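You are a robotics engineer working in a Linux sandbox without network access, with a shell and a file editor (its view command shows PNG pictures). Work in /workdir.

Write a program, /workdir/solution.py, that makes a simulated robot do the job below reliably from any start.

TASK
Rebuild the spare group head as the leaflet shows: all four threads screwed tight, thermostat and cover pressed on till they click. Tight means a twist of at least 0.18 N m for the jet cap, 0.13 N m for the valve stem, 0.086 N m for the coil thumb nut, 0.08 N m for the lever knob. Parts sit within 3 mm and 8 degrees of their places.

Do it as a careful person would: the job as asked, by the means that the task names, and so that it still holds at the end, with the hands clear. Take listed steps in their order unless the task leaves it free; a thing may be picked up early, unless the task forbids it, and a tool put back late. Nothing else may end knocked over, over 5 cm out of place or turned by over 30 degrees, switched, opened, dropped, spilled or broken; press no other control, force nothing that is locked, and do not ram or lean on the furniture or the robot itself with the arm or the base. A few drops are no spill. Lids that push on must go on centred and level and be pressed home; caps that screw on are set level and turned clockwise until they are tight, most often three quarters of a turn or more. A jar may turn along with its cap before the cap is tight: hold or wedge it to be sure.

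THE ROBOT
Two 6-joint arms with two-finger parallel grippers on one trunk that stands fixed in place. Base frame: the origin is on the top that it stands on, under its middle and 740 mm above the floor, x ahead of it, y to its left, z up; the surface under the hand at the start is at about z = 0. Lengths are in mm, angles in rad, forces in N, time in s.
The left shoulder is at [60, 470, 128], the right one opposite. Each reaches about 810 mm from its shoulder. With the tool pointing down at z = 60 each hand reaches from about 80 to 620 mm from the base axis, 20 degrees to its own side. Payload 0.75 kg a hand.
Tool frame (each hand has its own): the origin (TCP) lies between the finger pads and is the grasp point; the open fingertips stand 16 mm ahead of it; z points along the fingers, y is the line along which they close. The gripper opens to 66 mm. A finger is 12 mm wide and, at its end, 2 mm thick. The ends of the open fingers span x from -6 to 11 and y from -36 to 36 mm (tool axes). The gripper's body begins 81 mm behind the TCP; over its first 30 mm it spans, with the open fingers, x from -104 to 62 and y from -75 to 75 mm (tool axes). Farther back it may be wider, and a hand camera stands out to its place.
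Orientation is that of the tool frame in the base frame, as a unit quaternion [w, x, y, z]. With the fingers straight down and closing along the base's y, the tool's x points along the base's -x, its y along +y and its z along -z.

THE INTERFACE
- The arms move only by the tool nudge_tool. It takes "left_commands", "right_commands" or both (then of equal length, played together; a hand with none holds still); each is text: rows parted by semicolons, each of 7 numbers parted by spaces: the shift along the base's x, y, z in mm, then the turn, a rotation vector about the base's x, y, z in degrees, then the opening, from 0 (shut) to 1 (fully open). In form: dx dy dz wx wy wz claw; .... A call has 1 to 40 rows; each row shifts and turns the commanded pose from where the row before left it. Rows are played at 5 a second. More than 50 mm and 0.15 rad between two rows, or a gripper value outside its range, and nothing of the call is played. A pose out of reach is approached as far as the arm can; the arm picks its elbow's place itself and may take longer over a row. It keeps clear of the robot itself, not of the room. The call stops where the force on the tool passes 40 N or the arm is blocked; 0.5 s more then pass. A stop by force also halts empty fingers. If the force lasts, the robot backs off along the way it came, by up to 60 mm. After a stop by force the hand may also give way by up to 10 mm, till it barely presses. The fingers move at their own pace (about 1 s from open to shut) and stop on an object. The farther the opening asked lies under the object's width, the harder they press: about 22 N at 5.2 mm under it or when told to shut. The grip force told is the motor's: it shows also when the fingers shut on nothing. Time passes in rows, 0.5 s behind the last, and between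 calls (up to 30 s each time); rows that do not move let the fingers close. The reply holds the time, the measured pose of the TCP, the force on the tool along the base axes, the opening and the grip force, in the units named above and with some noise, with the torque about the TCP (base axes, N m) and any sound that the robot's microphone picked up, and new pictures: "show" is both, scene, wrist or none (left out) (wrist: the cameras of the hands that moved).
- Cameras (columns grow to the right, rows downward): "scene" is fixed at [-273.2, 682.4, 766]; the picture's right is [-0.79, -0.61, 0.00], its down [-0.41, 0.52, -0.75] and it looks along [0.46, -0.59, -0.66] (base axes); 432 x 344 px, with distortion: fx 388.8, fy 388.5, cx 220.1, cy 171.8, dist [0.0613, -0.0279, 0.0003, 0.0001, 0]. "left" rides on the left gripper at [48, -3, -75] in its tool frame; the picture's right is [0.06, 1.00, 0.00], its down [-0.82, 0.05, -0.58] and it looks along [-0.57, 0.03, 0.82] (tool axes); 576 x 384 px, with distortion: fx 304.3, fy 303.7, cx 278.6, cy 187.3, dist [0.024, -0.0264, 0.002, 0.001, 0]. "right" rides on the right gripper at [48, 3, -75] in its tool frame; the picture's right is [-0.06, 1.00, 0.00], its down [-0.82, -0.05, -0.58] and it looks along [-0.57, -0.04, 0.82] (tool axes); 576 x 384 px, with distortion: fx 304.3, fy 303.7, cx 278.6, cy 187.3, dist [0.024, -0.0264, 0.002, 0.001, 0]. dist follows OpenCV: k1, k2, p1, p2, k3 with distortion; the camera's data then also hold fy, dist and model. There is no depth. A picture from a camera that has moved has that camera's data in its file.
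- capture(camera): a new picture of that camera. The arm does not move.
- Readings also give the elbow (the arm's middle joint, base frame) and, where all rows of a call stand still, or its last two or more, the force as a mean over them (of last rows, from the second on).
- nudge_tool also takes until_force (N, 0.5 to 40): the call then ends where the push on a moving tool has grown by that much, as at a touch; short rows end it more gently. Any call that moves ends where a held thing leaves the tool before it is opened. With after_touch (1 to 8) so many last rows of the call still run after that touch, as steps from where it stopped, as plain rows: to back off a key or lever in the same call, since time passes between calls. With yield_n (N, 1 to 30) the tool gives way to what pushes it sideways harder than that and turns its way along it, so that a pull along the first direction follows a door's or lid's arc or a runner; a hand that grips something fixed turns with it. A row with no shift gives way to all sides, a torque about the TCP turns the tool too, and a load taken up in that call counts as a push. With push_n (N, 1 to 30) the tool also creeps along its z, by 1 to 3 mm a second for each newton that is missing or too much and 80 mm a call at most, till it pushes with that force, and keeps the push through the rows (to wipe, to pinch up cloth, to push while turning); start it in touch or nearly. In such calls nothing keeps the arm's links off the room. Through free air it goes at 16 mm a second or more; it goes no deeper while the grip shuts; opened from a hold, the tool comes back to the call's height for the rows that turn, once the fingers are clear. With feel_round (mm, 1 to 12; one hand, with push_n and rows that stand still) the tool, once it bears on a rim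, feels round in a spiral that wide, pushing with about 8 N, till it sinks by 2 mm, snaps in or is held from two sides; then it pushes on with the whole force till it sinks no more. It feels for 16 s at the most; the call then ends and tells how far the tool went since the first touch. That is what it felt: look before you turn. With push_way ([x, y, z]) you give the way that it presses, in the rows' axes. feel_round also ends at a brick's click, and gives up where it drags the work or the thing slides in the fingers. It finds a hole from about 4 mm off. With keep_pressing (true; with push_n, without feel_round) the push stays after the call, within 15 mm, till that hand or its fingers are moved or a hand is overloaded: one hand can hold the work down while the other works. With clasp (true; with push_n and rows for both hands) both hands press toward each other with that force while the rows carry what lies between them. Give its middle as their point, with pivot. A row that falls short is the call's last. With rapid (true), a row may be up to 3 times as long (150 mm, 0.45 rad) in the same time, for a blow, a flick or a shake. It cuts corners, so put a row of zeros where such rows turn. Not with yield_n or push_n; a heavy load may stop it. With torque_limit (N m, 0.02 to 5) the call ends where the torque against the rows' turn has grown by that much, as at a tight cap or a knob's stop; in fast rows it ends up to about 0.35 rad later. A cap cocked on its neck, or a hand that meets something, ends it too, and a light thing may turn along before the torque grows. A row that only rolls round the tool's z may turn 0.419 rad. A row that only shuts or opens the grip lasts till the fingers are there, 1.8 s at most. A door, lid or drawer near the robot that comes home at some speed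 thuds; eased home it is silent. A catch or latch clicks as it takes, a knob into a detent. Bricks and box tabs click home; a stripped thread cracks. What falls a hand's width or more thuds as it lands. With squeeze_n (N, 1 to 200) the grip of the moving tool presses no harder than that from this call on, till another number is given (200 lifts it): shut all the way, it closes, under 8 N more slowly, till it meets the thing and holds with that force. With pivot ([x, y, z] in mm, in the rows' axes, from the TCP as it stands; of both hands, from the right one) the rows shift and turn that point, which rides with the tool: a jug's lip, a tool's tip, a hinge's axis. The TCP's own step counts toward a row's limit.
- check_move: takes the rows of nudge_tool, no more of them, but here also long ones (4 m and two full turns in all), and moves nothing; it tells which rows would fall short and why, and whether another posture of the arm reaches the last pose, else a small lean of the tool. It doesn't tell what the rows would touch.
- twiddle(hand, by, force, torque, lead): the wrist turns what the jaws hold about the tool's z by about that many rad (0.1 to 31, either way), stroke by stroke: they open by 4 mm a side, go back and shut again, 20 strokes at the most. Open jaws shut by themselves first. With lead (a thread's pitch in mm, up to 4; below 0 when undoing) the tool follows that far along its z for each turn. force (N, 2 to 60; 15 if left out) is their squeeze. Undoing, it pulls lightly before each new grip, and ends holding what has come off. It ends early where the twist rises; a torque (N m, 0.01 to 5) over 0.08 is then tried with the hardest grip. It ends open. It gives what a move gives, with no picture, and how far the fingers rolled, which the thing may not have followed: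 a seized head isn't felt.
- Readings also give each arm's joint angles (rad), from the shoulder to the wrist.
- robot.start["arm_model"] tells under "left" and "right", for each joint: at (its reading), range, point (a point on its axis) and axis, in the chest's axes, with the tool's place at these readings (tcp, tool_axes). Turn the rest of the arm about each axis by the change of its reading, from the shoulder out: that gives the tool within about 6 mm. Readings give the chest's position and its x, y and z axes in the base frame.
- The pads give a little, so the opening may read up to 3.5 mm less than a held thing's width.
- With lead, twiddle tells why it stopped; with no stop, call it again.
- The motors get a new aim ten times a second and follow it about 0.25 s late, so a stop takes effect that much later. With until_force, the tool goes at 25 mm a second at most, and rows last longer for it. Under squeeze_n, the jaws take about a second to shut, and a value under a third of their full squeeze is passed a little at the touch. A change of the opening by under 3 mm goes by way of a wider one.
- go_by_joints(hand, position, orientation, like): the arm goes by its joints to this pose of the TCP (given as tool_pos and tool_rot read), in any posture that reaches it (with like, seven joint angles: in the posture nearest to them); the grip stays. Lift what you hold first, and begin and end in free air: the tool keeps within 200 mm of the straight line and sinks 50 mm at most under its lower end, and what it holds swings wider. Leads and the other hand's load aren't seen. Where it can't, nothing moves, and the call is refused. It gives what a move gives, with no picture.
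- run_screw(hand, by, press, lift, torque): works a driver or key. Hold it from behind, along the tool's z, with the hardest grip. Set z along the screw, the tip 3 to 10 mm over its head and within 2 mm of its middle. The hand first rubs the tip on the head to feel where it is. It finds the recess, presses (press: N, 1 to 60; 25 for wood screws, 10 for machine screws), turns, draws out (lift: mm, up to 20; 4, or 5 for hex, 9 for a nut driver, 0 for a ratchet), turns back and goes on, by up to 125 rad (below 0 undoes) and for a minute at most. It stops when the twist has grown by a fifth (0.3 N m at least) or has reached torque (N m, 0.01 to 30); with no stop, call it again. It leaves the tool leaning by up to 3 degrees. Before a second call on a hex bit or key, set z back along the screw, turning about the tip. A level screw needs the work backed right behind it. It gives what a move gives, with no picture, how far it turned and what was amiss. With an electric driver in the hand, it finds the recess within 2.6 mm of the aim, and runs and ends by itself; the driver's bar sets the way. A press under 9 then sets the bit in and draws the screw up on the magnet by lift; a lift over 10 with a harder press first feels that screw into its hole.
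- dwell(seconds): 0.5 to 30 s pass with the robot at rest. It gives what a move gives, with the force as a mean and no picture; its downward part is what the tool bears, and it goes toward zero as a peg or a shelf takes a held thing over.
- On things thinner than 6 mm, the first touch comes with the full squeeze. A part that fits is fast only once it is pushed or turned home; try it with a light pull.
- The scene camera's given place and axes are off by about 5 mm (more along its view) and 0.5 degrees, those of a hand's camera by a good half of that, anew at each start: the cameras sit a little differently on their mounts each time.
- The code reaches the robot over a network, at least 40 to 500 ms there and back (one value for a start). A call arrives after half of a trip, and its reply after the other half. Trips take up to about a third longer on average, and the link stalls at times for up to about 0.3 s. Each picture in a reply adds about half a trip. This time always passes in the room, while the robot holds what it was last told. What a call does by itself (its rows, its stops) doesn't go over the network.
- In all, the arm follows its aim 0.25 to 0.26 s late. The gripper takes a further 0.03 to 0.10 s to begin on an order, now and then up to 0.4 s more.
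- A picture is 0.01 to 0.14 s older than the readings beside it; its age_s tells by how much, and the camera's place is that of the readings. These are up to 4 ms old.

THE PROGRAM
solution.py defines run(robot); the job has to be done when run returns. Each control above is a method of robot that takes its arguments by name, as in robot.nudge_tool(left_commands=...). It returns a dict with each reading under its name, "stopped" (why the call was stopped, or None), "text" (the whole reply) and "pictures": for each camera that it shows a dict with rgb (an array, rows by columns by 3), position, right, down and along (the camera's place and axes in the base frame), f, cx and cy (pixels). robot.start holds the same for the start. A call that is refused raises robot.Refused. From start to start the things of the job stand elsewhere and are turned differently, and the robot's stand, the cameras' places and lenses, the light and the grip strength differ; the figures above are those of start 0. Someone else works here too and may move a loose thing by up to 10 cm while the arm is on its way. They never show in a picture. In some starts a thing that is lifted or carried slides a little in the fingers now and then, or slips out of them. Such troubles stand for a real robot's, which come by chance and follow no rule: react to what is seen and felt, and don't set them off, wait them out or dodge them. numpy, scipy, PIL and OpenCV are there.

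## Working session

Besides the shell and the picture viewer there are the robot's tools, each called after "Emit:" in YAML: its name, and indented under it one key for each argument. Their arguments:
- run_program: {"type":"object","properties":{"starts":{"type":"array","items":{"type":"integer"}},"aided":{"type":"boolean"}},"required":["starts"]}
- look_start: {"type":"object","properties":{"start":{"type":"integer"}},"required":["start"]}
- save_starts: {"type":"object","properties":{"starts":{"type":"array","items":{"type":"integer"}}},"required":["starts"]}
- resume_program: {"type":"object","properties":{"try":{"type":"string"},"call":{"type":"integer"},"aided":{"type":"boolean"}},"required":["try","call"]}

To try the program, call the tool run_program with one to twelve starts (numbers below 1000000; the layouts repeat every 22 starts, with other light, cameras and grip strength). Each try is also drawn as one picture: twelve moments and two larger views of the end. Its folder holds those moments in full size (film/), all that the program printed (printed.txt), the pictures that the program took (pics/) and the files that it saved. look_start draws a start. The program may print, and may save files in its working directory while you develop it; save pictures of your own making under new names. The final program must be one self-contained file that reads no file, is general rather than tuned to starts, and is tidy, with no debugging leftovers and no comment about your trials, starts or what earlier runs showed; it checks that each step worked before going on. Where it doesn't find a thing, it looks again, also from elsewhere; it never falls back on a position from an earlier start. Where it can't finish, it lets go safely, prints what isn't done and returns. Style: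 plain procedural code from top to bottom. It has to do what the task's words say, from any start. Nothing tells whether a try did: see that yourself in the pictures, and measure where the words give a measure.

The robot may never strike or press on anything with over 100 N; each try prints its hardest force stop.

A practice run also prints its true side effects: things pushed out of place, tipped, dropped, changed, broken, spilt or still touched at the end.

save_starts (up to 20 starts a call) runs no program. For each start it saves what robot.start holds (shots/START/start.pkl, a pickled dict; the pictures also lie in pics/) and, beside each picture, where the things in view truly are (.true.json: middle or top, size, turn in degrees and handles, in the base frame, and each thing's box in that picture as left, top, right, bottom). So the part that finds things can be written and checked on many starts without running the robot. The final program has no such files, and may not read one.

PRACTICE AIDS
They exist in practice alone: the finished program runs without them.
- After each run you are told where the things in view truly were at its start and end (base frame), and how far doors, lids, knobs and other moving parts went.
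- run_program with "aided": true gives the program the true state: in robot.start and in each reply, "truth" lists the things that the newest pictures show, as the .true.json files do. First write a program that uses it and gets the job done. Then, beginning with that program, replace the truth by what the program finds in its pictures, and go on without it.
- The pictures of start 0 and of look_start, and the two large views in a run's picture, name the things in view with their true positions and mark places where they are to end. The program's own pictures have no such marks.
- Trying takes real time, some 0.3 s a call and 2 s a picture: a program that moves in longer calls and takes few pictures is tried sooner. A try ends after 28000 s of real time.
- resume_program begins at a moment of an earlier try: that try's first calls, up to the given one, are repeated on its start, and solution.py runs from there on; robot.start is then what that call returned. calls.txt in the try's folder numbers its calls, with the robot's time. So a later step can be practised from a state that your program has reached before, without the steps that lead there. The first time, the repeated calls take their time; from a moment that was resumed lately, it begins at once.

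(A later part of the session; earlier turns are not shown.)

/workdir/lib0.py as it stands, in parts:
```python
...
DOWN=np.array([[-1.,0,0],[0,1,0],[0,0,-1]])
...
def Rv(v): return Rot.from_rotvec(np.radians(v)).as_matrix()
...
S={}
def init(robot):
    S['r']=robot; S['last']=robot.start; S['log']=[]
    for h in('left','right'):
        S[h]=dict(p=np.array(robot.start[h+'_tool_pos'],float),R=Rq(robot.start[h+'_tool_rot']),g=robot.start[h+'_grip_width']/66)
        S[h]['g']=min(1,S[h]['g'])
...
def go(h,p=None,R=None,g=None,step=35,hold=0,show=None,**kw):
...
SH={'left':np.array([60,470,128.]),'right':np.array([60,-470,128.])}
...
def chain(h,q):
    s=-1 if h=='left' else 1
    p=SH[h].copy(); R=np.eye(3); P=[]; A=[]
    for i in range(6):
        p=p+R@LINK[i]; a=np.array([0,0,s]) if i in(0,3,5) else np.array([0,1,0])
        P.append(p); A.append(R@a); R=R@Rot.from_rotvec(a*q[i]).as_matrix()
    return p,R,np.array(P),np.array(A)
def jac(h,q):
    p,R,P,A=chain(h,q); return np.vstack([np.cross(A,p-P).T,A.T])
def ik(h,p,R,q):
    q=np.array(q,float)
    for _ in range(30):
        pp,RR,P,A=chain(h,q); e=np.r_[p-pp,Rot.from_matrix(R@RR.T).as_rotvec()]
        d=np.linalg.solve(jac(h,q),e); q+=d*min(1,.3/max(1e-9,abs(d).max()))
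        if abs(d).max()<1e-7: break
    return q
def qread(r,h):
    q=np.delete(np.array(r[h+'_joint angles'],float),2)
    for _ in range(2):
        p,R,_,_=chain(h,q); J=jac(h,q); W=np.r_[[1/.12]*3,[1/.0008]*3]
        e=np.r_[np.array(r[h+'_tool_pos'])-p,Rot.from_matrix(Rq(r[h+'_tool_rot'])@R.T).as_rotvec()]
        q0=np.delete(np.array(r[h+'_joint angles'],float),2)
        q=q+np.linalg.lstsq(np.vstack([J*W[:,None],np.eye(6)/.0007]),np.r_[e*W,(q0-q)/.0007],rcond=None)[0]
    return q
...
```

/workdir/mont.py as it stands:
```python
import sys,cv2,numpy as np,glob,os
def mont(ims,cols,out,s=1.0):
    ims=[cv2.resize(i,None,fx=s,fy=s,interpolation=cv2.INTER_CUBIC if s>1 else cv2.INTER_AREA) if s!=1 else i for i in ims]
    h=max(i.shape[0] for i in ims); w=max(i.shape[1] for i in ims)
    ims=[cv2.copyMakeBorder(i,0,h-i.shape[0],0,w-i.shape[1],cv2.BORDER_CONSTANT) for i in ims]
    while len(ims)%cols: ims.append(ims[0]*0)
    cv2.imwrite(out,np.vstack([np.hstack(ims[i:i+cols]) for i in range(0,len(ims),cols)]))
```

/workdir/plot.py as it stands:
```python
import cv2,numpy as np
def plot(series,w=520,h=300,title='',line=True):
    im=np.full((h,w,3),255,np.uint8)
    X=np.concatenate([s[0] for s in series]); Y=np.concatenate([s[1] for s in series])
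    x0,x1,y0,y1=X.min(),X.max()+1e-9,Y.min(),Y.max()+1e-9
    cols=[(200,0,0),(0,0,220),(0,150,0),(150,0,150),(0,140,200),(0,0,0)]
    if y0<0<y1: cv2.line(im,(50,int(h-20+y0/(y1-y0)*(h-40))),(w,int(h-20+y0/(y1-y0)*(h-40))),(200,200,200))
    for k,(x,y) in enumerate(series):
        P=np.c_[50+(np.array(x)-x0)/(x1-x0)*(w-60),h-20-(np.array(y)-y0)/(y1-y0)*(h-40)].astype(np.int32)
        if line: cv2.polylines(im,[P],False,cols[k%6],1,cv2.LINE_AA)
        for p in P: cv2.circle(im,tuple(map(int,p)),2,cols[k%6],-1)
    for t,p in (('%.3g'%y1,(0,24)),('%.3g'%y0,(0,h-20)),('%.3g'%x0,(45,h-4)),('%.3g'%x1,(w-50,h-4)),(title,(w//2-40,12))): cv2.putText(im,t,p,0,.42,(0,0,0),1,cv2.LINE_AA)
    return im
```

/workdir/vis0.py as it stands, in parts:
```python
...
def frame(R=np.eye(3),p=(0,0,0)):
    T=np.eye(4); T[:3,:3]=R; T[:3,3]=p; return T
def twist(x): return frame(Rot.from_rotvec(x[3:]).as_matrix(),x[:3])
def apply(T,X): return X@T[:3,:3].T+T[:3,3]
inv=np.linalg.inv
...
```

```bash
cd /workdir; cat > kfit.py <<'E'
from lib0 import *
from vis0 import *
from scipy.optimize import least_squares
np.set_printoptions(suppress=True,linewidth=170)
L,Ts,par,dbg=pickle.load(open('mat_fit.pkl','rb'))
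sets,Th,_,dh=pickle.load(open('head_fit.pkl','rb'))
D=[(qread(r,'left'),T,0,np.array([130,260,20])) for r,T in zip(L[:25],Ts) if r is not L[10]]+[(qread(s[0],'left'),T@inv(s[1]),1,np.array([143,22,60])) for s,T in zip(sets[:9],Th)]
MOUNT=frame(Rot.from_matrix(np.array([[.0598,.9982,0],np.cross([-.5739,.0344,.8182],[.0598,.9982,0]),[-.5739,.0344,.8182]]).T).as_matrix(),[47.5,-3.1,-75.5])
def tau(q):
    p,R,P,A=chain('left',q); ms=[(.8,(P[1]+P[2])/2,1),(.9,(P[2]+P[4])/2,2),(.9,P[4]+R@[-10,0,90],5)]
    return np.array([sum(m*np.cross(c-P[j],[0,0,-9.81])@A[j] for m,c,k in ms if k>=j) for j in range(6)])/1e3
def res(x,use):
    x=x*use; r=[]
    for q,T,k,c in D:
        p,R,_,_=chain('left',q+x[:6]+x[6:12]*tau(q)); C=twist(x[24:30])@frame(R,p)@twist(x[12:18])@MOUNT
        W=twist(np.r_[x[18+3*k:20+3*k],0,0,0,0])@frame(p=c)@twist([0,0,0,0,0,x[20+3*k]])@frame(p=-c)
        E=inv(C)@W@inv(T); tip=np.array([0,-15,120.])
        r+=[*(C[:3,:3]@(apply(E,tip)-tip)),*(np.degrees(C[:3,:3]@Rot.from_matrix(E[:3,:3]).as_rotvec())*2)]
    return np.r_[r,x/np.r_[[.1]*6,[.05]*6,[5]*3,[.01]*3,.5,.5,.003,1,1,.01,[3]*3,[.02]*3]*.3]
for name,use in (('off',np.r_[[1]*6,[0]*6,[1]*12,[0]*6]),('sag',np.r_[[1]*24,[0]*6]),('base',np.ones(30))):
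    s=least_squares(res,np.zeros(30),args=(use,),x_scale='jac'); r=s.fun[:-30].reshape(-1,6); x=s.x*use
    print(name,r.std(0).round(2)); print(' off',np.degrees(x[:6]).round(2),'sag',np.degrees(x[6:12]).round(2),'mount',x[12:15].round(2),np.degrees(x[15:18]).round(2),x[18:24].round(3),x[24:].round(3))
    if name=='sag':
        for d,rr in zip(D,r): print(d[0].round(2),tau(d[0]).round(1),rr.round(2))
E
python3 kfit.py
```

```text
off [0.22 0.26 0.35 0.31 0.27 0.23]
 off [-0.63  0.01 -0.08  1.57  0.15  0.32] sag [-0.  0.  0.  0. -0. -0.] mount [-0.23  0.55 -1.  ] [ 0.1 -0.4 -0. ] [ 0.023 -1.427  0.002  0.766 -1.711 -0.006] [0. 0. 0. 0. 0. 0.]
sag [0.23 0.22 0.32 0.32 0.29 0.22]
 off [-0.67 -0.11 -0.44  1.63  0.15  0.29] sag [-0.    0.01  0.12  0.09  0.16 -0.43] mount [-0.25  0.51 -1.  ] [ 0.07 -0.44 -0.  ] [-0.147 -1.233  0.003  0.712 -1.302 -0.005] [ 0.  0.  0.  0. -0.  0.]
[ 1.29 -0.49  2.07 -0.01  1.57  1.28] [ 0.   2.1  4.   0.1  0.  -0. ] [ 0.56  0.61  0.25 -0.06  0.48  0.09]
[ 1.68 -0.51  2.27 -0.01  1.38  1.68] [ 0.   1.9  3.9  0.1 -0.   0. ] [ 0.22 -0.08  0.62 -0.06  0.11 -0.04]
[ 1.8  -0.53  2.49 -0.01  1.19  1.81] [ 0.   1.5  3.6  0.1 -0.  -0. ] [-0.06 -0.11  0.29 -0.1   0.12 -0.07]
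[ 1.73 -0.22  2.25 -0.01  1.12  1.74] [ 0.   3.4  3.5  0.1 -0.  -0. ] [-0.17 -0.21  0.08  0.21  0.09 -0.03]
[ 1.51 -0.66  2.53 -0.01  1.26  1.52] [ 0.   0.9  3.8  0.1  0.  -0. ] [-0.25 -0.08  0.1  -0.21  0.15 -0.09]
[ 1.54 -0.28  2.24 -0.01  1.19  1.54] [ 0.   3.1  3.7  0.1 -0.  -0. ] [-0.3   0.03  0.38  0.18  0.14  0.02]
[ 1.18 -0.6   2.5  -0.01  1.24  1.18] [ 0.   1.2  3.8  0.1  0.  -0. ] [ 0.02  0.1   0.1  -0.02  0.3  -0.03]
[ 1.33 -0.24  2.24 -0.01  1.15  1.33] [ 0.   3.3  3.6  0.1  0.  -0. ] [-0.26 -0.09 -0.19  0.15  0.22 -0.11]
[ 0.9  -0.43  2.4  -0.01  1.17  0.9 ] [ 0.   2.2  3.7  0.1  0.1 -0. ] [-0.01  0.24 -0.42 -0.27  0.6  -0.1 ]
[ 1.07 -0.23  2.23 -0.01  1.14  1.07] [ 0.   3.4  3.6  0.1  0.  -0. ] [ 0.   -0.14  0.11  0.12  0.76 -0.02]
[ 2.42 -0.17  2.38 -0.3   1.29  2.56] [ 0.   3.   2.8  0.2 -0.4 -0. ] [ 0.28 -0.    0.57 -0.26  0.15  0.05]
[ 2.22  0.03  2.17 -0.37  1.26  2.39] [ 0.   4.4  3.   0.3 -0.3 -0. ] [ 0.37 -0.24  0.63  0.03  0.11  0.18]
[ 2.24 -0.3   2.48 -0.37  1.28  2.4 ] [ 0.   2.3  3.   0.3 -0.3 -0. ] [-0.24 -0.03  0.14 -0.39 -0.1  -0.2 ]
[ 2.01 -0.42  2.56 -0.43  1.24  2.2 ] [ 0.   1.7  3.2  0.3 -0.3 -0. ] [-0.1  -0.14  0.07 -0.25 -0.07  0.03]
[ 1.72 -0.33  2.56 -0.61  1.08  2.05] [ 0.   2.2  3.1  0.4 -0.2  0. ] [-0.19 -0.11  0.05 -0.1  -0.13  0.07]
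[ 1.44 -0.2   2.43 -0.66  0.96  1.84] [ 0.   3.2  3.2  0.4 -0.1 -0. ] [-0.07  0.22 -0.43  0.32  0.2   0.28]
[ 0.89 -0.38  2.53  0.09  0.64 -0.22] [ 0.   2.5  3.7 -0.   0.4  0. ] [-0.17 -0.06 -0.4  -0.23  0.35 -0.12]
[ 0.96 -0.48  2.53  0.    1.11  0.17] [ 0.   1.7  3.6  0.   0.1 -0. ] [-0.16  0.18 -0.24  0.21  0.23  0.05]
[ 1.25 -0.4   2.39  0.01  1.15 -0.33] [ 0.   2.4  3.7 -0.   0.1  0. ] [-0.29 -0.09  0.05  0.12  0.09 -0.13]
[ 1.65 -0.44  2.39  0.    1.2   0.08] [0.  2.2 3.8 0.  0.1 0. ] [-0.02 -0.09  0.15  0.02 -0.24 -0.12]
[ 1.67 -0.61  2.5   0.02  1.41  0.09] [ 0.   1.1  3.7 -0.  -0.   0. ] [ 0.33  0.05  0.16 -0.14 -0.13 -0.12]
[ 1.19 -0.57  2.49 -0.06  1.39 -0.37] [ 0.   1.3  3.7  0.  -0.   0. ] [ 0.29 -0.   -0.15 -0.04  0.03 -0.13]
[ 1.   -0.45  2.43  0.01  1.19 -1.8 ] [ 0.   1.9  3.6 -0.1 -0.   0. ] [ 0.26  0.15 -0.23 -0.2   0.52 -0.08]
[ 1.12 -0.19  2.24  0.25  1.24 -2.12] [ 0.   3.4  3.4 -0.2 -0.2  0. ] [ 0.01  0.33 -0.02 -0.02  0.81 -0.05]
[ 1.53  0.29  1.45 -0.01  1.41  1.53] [ 0.   7.   3.9  0.1 -0.  -0. ] [ 0.13  0.13  0.19 -0.63  0.12  0.68]
[ 1.46  0.23  1.63 -0.    1.31  0.67] [ 0.   6.6  3.9  0.1  0.  -0. ] [ 0.12  0.    0.04 -0.52  0.26  0.31]
[ 1.36  0.21  1.65  0.    1.31 -0.21] [ 0.   6.5  3.9 -0.   0.1  0. ] [ 0.29 -0.3  -0.85 -0.61 -0.14 -0.14]
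[ 1.39  0.49  1.19 -0.05  1.81 -0.18] [ 0.   7.9  3.8  0.  -0.2  0. ] [-0.22  0.46  0.   -0.5  -0.3   0.14]
[ 1.29 -0.06  2.07  0.13  0.81 -0.35] [ 0.   4.8  3.9 -0.1  0.3  0. ] [ 0.16 -0.11  0.1  -0.03  0.   -0.  ]
[ 1.18 -0.22  2.47  0.8   0.36 -1.08] [ 0.   3.4  3.6 -0.2  0.3  0. ] [-0.3   0.47 -0.43 -0.56  0.21 -0.89]
[ 1.28  0.26  1.55  0.01  1.34 -1.08] [ 0.   6.8  3.9 -0.1  0.   0. ] [-0.17 -0.12 -0.44 -0.7  -0.45 -0.02]
[ 1.28  0.4   1.34  0.01  1.43 -1.86] [ 0.   7.6  3.9 -0.1 -0.   0. ] [-0.15  0.07 -0.1  -1.12 -0.37 -0.05]
[ 1.36  0.29  1.62  0.01  1.24 -0.22] [ 0.   6.9  3.8 -0.   0.1  0. ] [ 0.08 -0.49 -0.34 -0.55 -0.24  0.02]
base [0.19 0.17 0.24 0.28 0.21 0.23]
 off [-0.45  0.13 -0.18  1.47  0.17  0.39] sag [-0.    0.02  0.02  0.01 -0.03 -0.38] mount [-0.22  0.5  -1.14] [-0.05 -0.41 -0.  ] [-0.051  0.008  0.     0.19  -0.158 -0.007] [ 0.14   1.131  2.124 -0.005  0.004  0.001]
```

```bash
cd /workdir
cat lib0.py - > solution.py <<'E'
def run(robot):
    init(robot)
    L=[]
    for h,places in (('left',[[60,330,130],[200,230,130],[150,130,160],[150,20,160]]),('right',[[220,-250,190],[150,-40,190]])):
        for pl in places:
            az=np.degrees(np.arctan2(pl[1]-SH[h][1],pl[0]-60)); R=Rv([0,0,az])@DOWN
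            def rec(r,tag): L.append((h,tuple(pl),tag,ik(h,S[h]['p'],S[h]['R'],qread(r,h)),qread(r,h),{k:v for k,v in r.items() if k not in('text','pictures')}))
            go(h,np.array(pl)+[0,0,60],R)
            p=np.array(pl,float)+[0,0,30]
            rec(go(h,p),'a')
            for dz in [-6,-6,-3,-3,-2,-2,-1,-1,-1,-1,-1,-1,0,0,0]+[3]*8+[6,6,0,0]+[-3]*8:
                p[2]+=dz; rec(go(h,p),'z')
            go(h,p+[0,0,60])
        go(h,[250,SH[h][1]*.7,230])
    pickle.dump(L,open('L.pkl','wb'))
E
```

```text
(no output)
```

Emit:
run_program:
  starts: [3,4]

```text
start 3: the program ran to its end; ended at 213 s after 230 calls; force stops 0; side effects: none; picture: runs/007_start3/film.png
truly, at the start (base frame, mm): spare group head middle [155.0, 22.0, 50.0], turned -88.0 degrees; red seal middle [12.0, 239.0, 17.0], turned -90.0 degrees; red seal middle [12.0, 187.0, 17.0], turned -90.0 degrees; brass jet middle [12.0, 291.0, 19.0], turned -90.0 degrees; mesh strainer middle [12.0, 343.0, 16.0], turned -90.0 degrees; valve plunger middle [68.0, 291.0, 25.0], turned -90.0 degrees; valve spring middle [68.0, 239.0, 15.0], turned -90.0 degrees; heater cartridge middle [124.0, 343.0, 27.0], turned -90.0 degrees; heater cartridge middle [124.0, 291.0, 27.0], turned -90.0 degrees; temperature probe middle [124.0, 239.0, 28.0], turned -90.0 degrees; thick washer middle [190.0, 270.0, 17.0], turned -90.0 degrees; chrome jacket middle [220.0, -245.0, 48.0], turned -90.0 degrees; jet cap middle [68.0, 343.0, 23.0], turned -90.0 degrees; valve stem middle [68.0, 187.0, 38.0], turned -90.0 degrees; safety thermostat middle [124.0, 187.0, 18.0], turned -90.0 degrees; coil thumb nut middle [190.0, 210.0, 14.0], turned -90.0 degrees
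truly, at the end (base frame, mm): spare group head middle [155.0, 22.0, 50.0], turned -88.0 degrees; red seal middle [12.0, 239.0, 17.0], turned -90.0 degrees; red seal middle [12.0, 187.0, 17.0], turned -90.0 degrees; brass jet middle [12.0, 291.0, 19.0], turned -90.0 degrees; mesh strainer middle [12.0, 343.0, 16.0], turned -90.0 degrees; valve plunger middle [68.0, 291.0, 25.0], turned -90.0 degrees; valve spring middle [68.0, 239.0, 15.0], turned -90.0 degrees; heater cartridge middle [124.0, 343.0, 27.0], turned -90.0 degrees; heater cartridge middle [124.0, 291.0, 27.0], turned -90.0 degrees; temperature probe middle [124.0, 239.0, 28.0], turned -90.0 degrees; solenoid coil middle [190.0, 333.0, 24.0], turned -90.0 degrees; thick washer middle [190.0, 270.0, 17.0], turned -90.0 degrees; chrome jacket middle [220.0, -245.0, 48.0], turned -90.0 degrees; jet cap middle [68.0, 343.0, 23.0], turned -90.0 degrees; valve stem middle [68.0, 187.0, 38.0], turned -90.0 degrees; safety thermostat middle [124.0, 187.0, 18.0], turned -90.0 degrees

start 4: the program ran to its end; ended at 219 s after 230 calls; force stops 0; side effects: none; picture: runs/007_start4/film.png
truly, at the start (base frame, mm): spare group head middle [160.0, -15.0, 50.0], turned -88.0 degrees; red seal middle [12.0, 239.0, 17.0], turned -90.0 degrees; red seal middle [12.0, 187.0, 17.0], turned -90.0 degrees; mesh strainer middle [12.0, 343.0, 16.0], turned -90.0 degrees; valve plunger middle [68.0, 291.0, 25.0], turned -90.0 degrees; heater cartridge middle [124.0, 343.0, 27.0], turned -90.0 degrees; heater cartridge middle [124.0, 291.0, 27.0], turned -90.0 degrees; temperature probe middle [124.0, 239.0, 28.0], turned -90.0 degrees; solenoid coil middle [190.0, 333.0, 24.0], turned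 -90.0 degrees; thick washer middle [190.0, 270.0, 17.0], turned -90.0 degrees; chrome jacket middle [224.0, -247.0, 48.0], turned -91.0 degrees; jet cap middle [68.0, 343.0, 23.0], turned -90.0 degrees; valve stem middle [68.0, 187.0, 38.0], turned -90.0 degrees; safety thermostat middle [124.0, 187.0, 18.0], turned -90.0 degrees; coil thumb nut middle [190.0, 210.0, 14.0], turned -90.0 degrees; group cover middle [67.0, -230.0, 25.0], turned -91.0 degrees
truly, at the end (base frame, mm): spare group head middle [160.0, -15.0, 50.0], turned -88.0 degrees; red seal middle [12.0, 239.0, 17.0], turned -90.0 degrees; red seal middle [12.0, 187.0, 17.0], turned -90.0 degrees; mesh strainer middle [12.0, 343.0, 16.0], turned -90.0 degrees; valve plunger middle [68.0, 291.0, 25.0], turned -90.0 degrees; heater cartridge middle [124.0, 343.0, 27.0], turned -90.0 degrees; heater cartridge middle [124.0, 291.0, 27.0], turned -90.0 degrees; temperature probe middle [124.0, 239.0, 28.0], turned -90.0 degrees; solenoid coil middle [190.0, 333.0, 24.0], turned -90.0 degrees; thick washer middle [190.0, 270.0, 17.0], turned -90.0 degrees; chrome jacket middle [224.0, -247.0, 48.0], turned -91.0 degrees; jet cap middle [68.0, 343.0, 23.0], turned -90.0 degrees; valve stem middle [68.0, 187.0, 38.0], turned -90.0 degrees; safety thermostat middle [124.0, 187.0, 18.0], turned -90.0 degrees; coil thumb nut middle [190.0, 210.0, 14.0], turned -90.0 degrees; group cover middle [67.0, -230.0, 25.0], turned -91.0 degrees
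```

```bash
cd /workdir; ls -l --time-style=full-iso runs/00[78]*/{solution.py,L.pkl}; python3 -c "
from lib0 import *
from plot import *
from mont import *
import glob
ims=[]
for d in sorted(glob.glob('runs/00[78]*')):
  L=pickle.load(open(d+'/L.pkl','rb'))
  for pl in dict.fromkeys(l[1] for l in L):
    M=[l for l in L if l[1]==pl]; e=np.array([l[4]-l[3] for l in M])*1e3; n=np.arange(len(M))
    ims.append(plot([(n,e[:,j]) for j in range(5)],530,270,title=str(pl)))
mont(ims,3,'v/a.png')
"
```

```text
-rw-r--r-- 1 agent agent 264176 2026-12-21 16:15:23.515199740 +0000 runs/007_start3/L.pkl
-rw-r--r-- 1 agent agent   3787 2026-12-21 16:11:01.965250641 +0000 runs/007_start3/solution.py
-rw-r--r-- 1 agent agent 264176 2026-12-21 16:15:29.983199963 +0000 runs/007_start4/L.pkl
-rw-r--r-- 1 agent agent   3787 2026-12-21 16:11:01.179193067 +0000 runs/007_start4/solution.py
```

View /workdir/v/a.png

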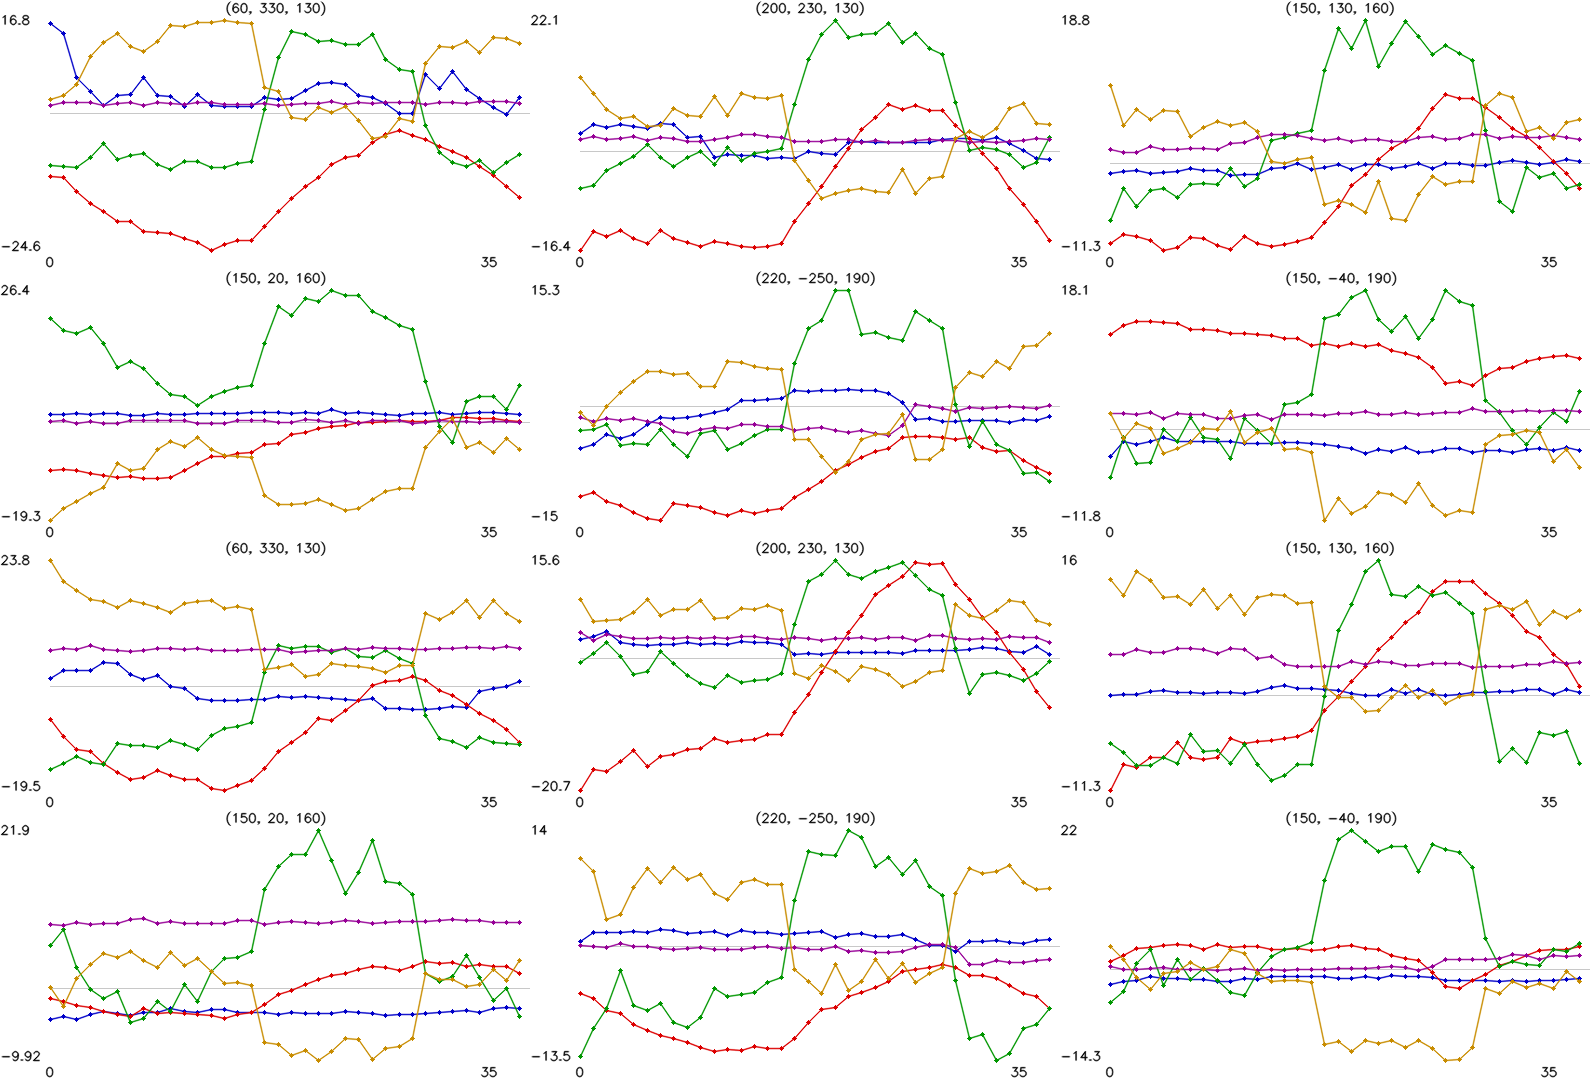

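```bash
cd /workdir
python3 -c "
from lib0 import *
from plot import *
from mont import *
import glob
ser=[[] for j in range(6)]
def tq(h,q,r): return jac(h,q).T@np.r_[np.array(r[h+'_ft_force'])/1e3,r[h+'_torque']]
for d in sorted(glob.glob('runs/007*')):
  L=pickle.load(open(d+'/L.pkl','rb'))
  for h in('left','right'):
    M=[l for l in L if l[0]==h]; e=np.array([l[4]-l[3] for l in M])*1e3; t=np.array([tq(h,l[4],l[5]) for l in M])
    for j in range(6): ser[j].append((e[:,j],t[:,j]))
M=[l for l in pickle.load(open('runs/005_start2/L.pkl','rb')) if l[0]!='fing']
e=np.array([qread(l[2],'left')-l[1] for l in M])*1e3; t=np.array([tq('left',l[1],l[2]) for l in M])
for j in range(6): ser[j].append((e[:,j],t[:,j]))
mont([plot(ser[j],530,400,title='j%d'%j,line=False) for j in range(6)],3,'v/a.png')
"
```

```text
(no output)
```

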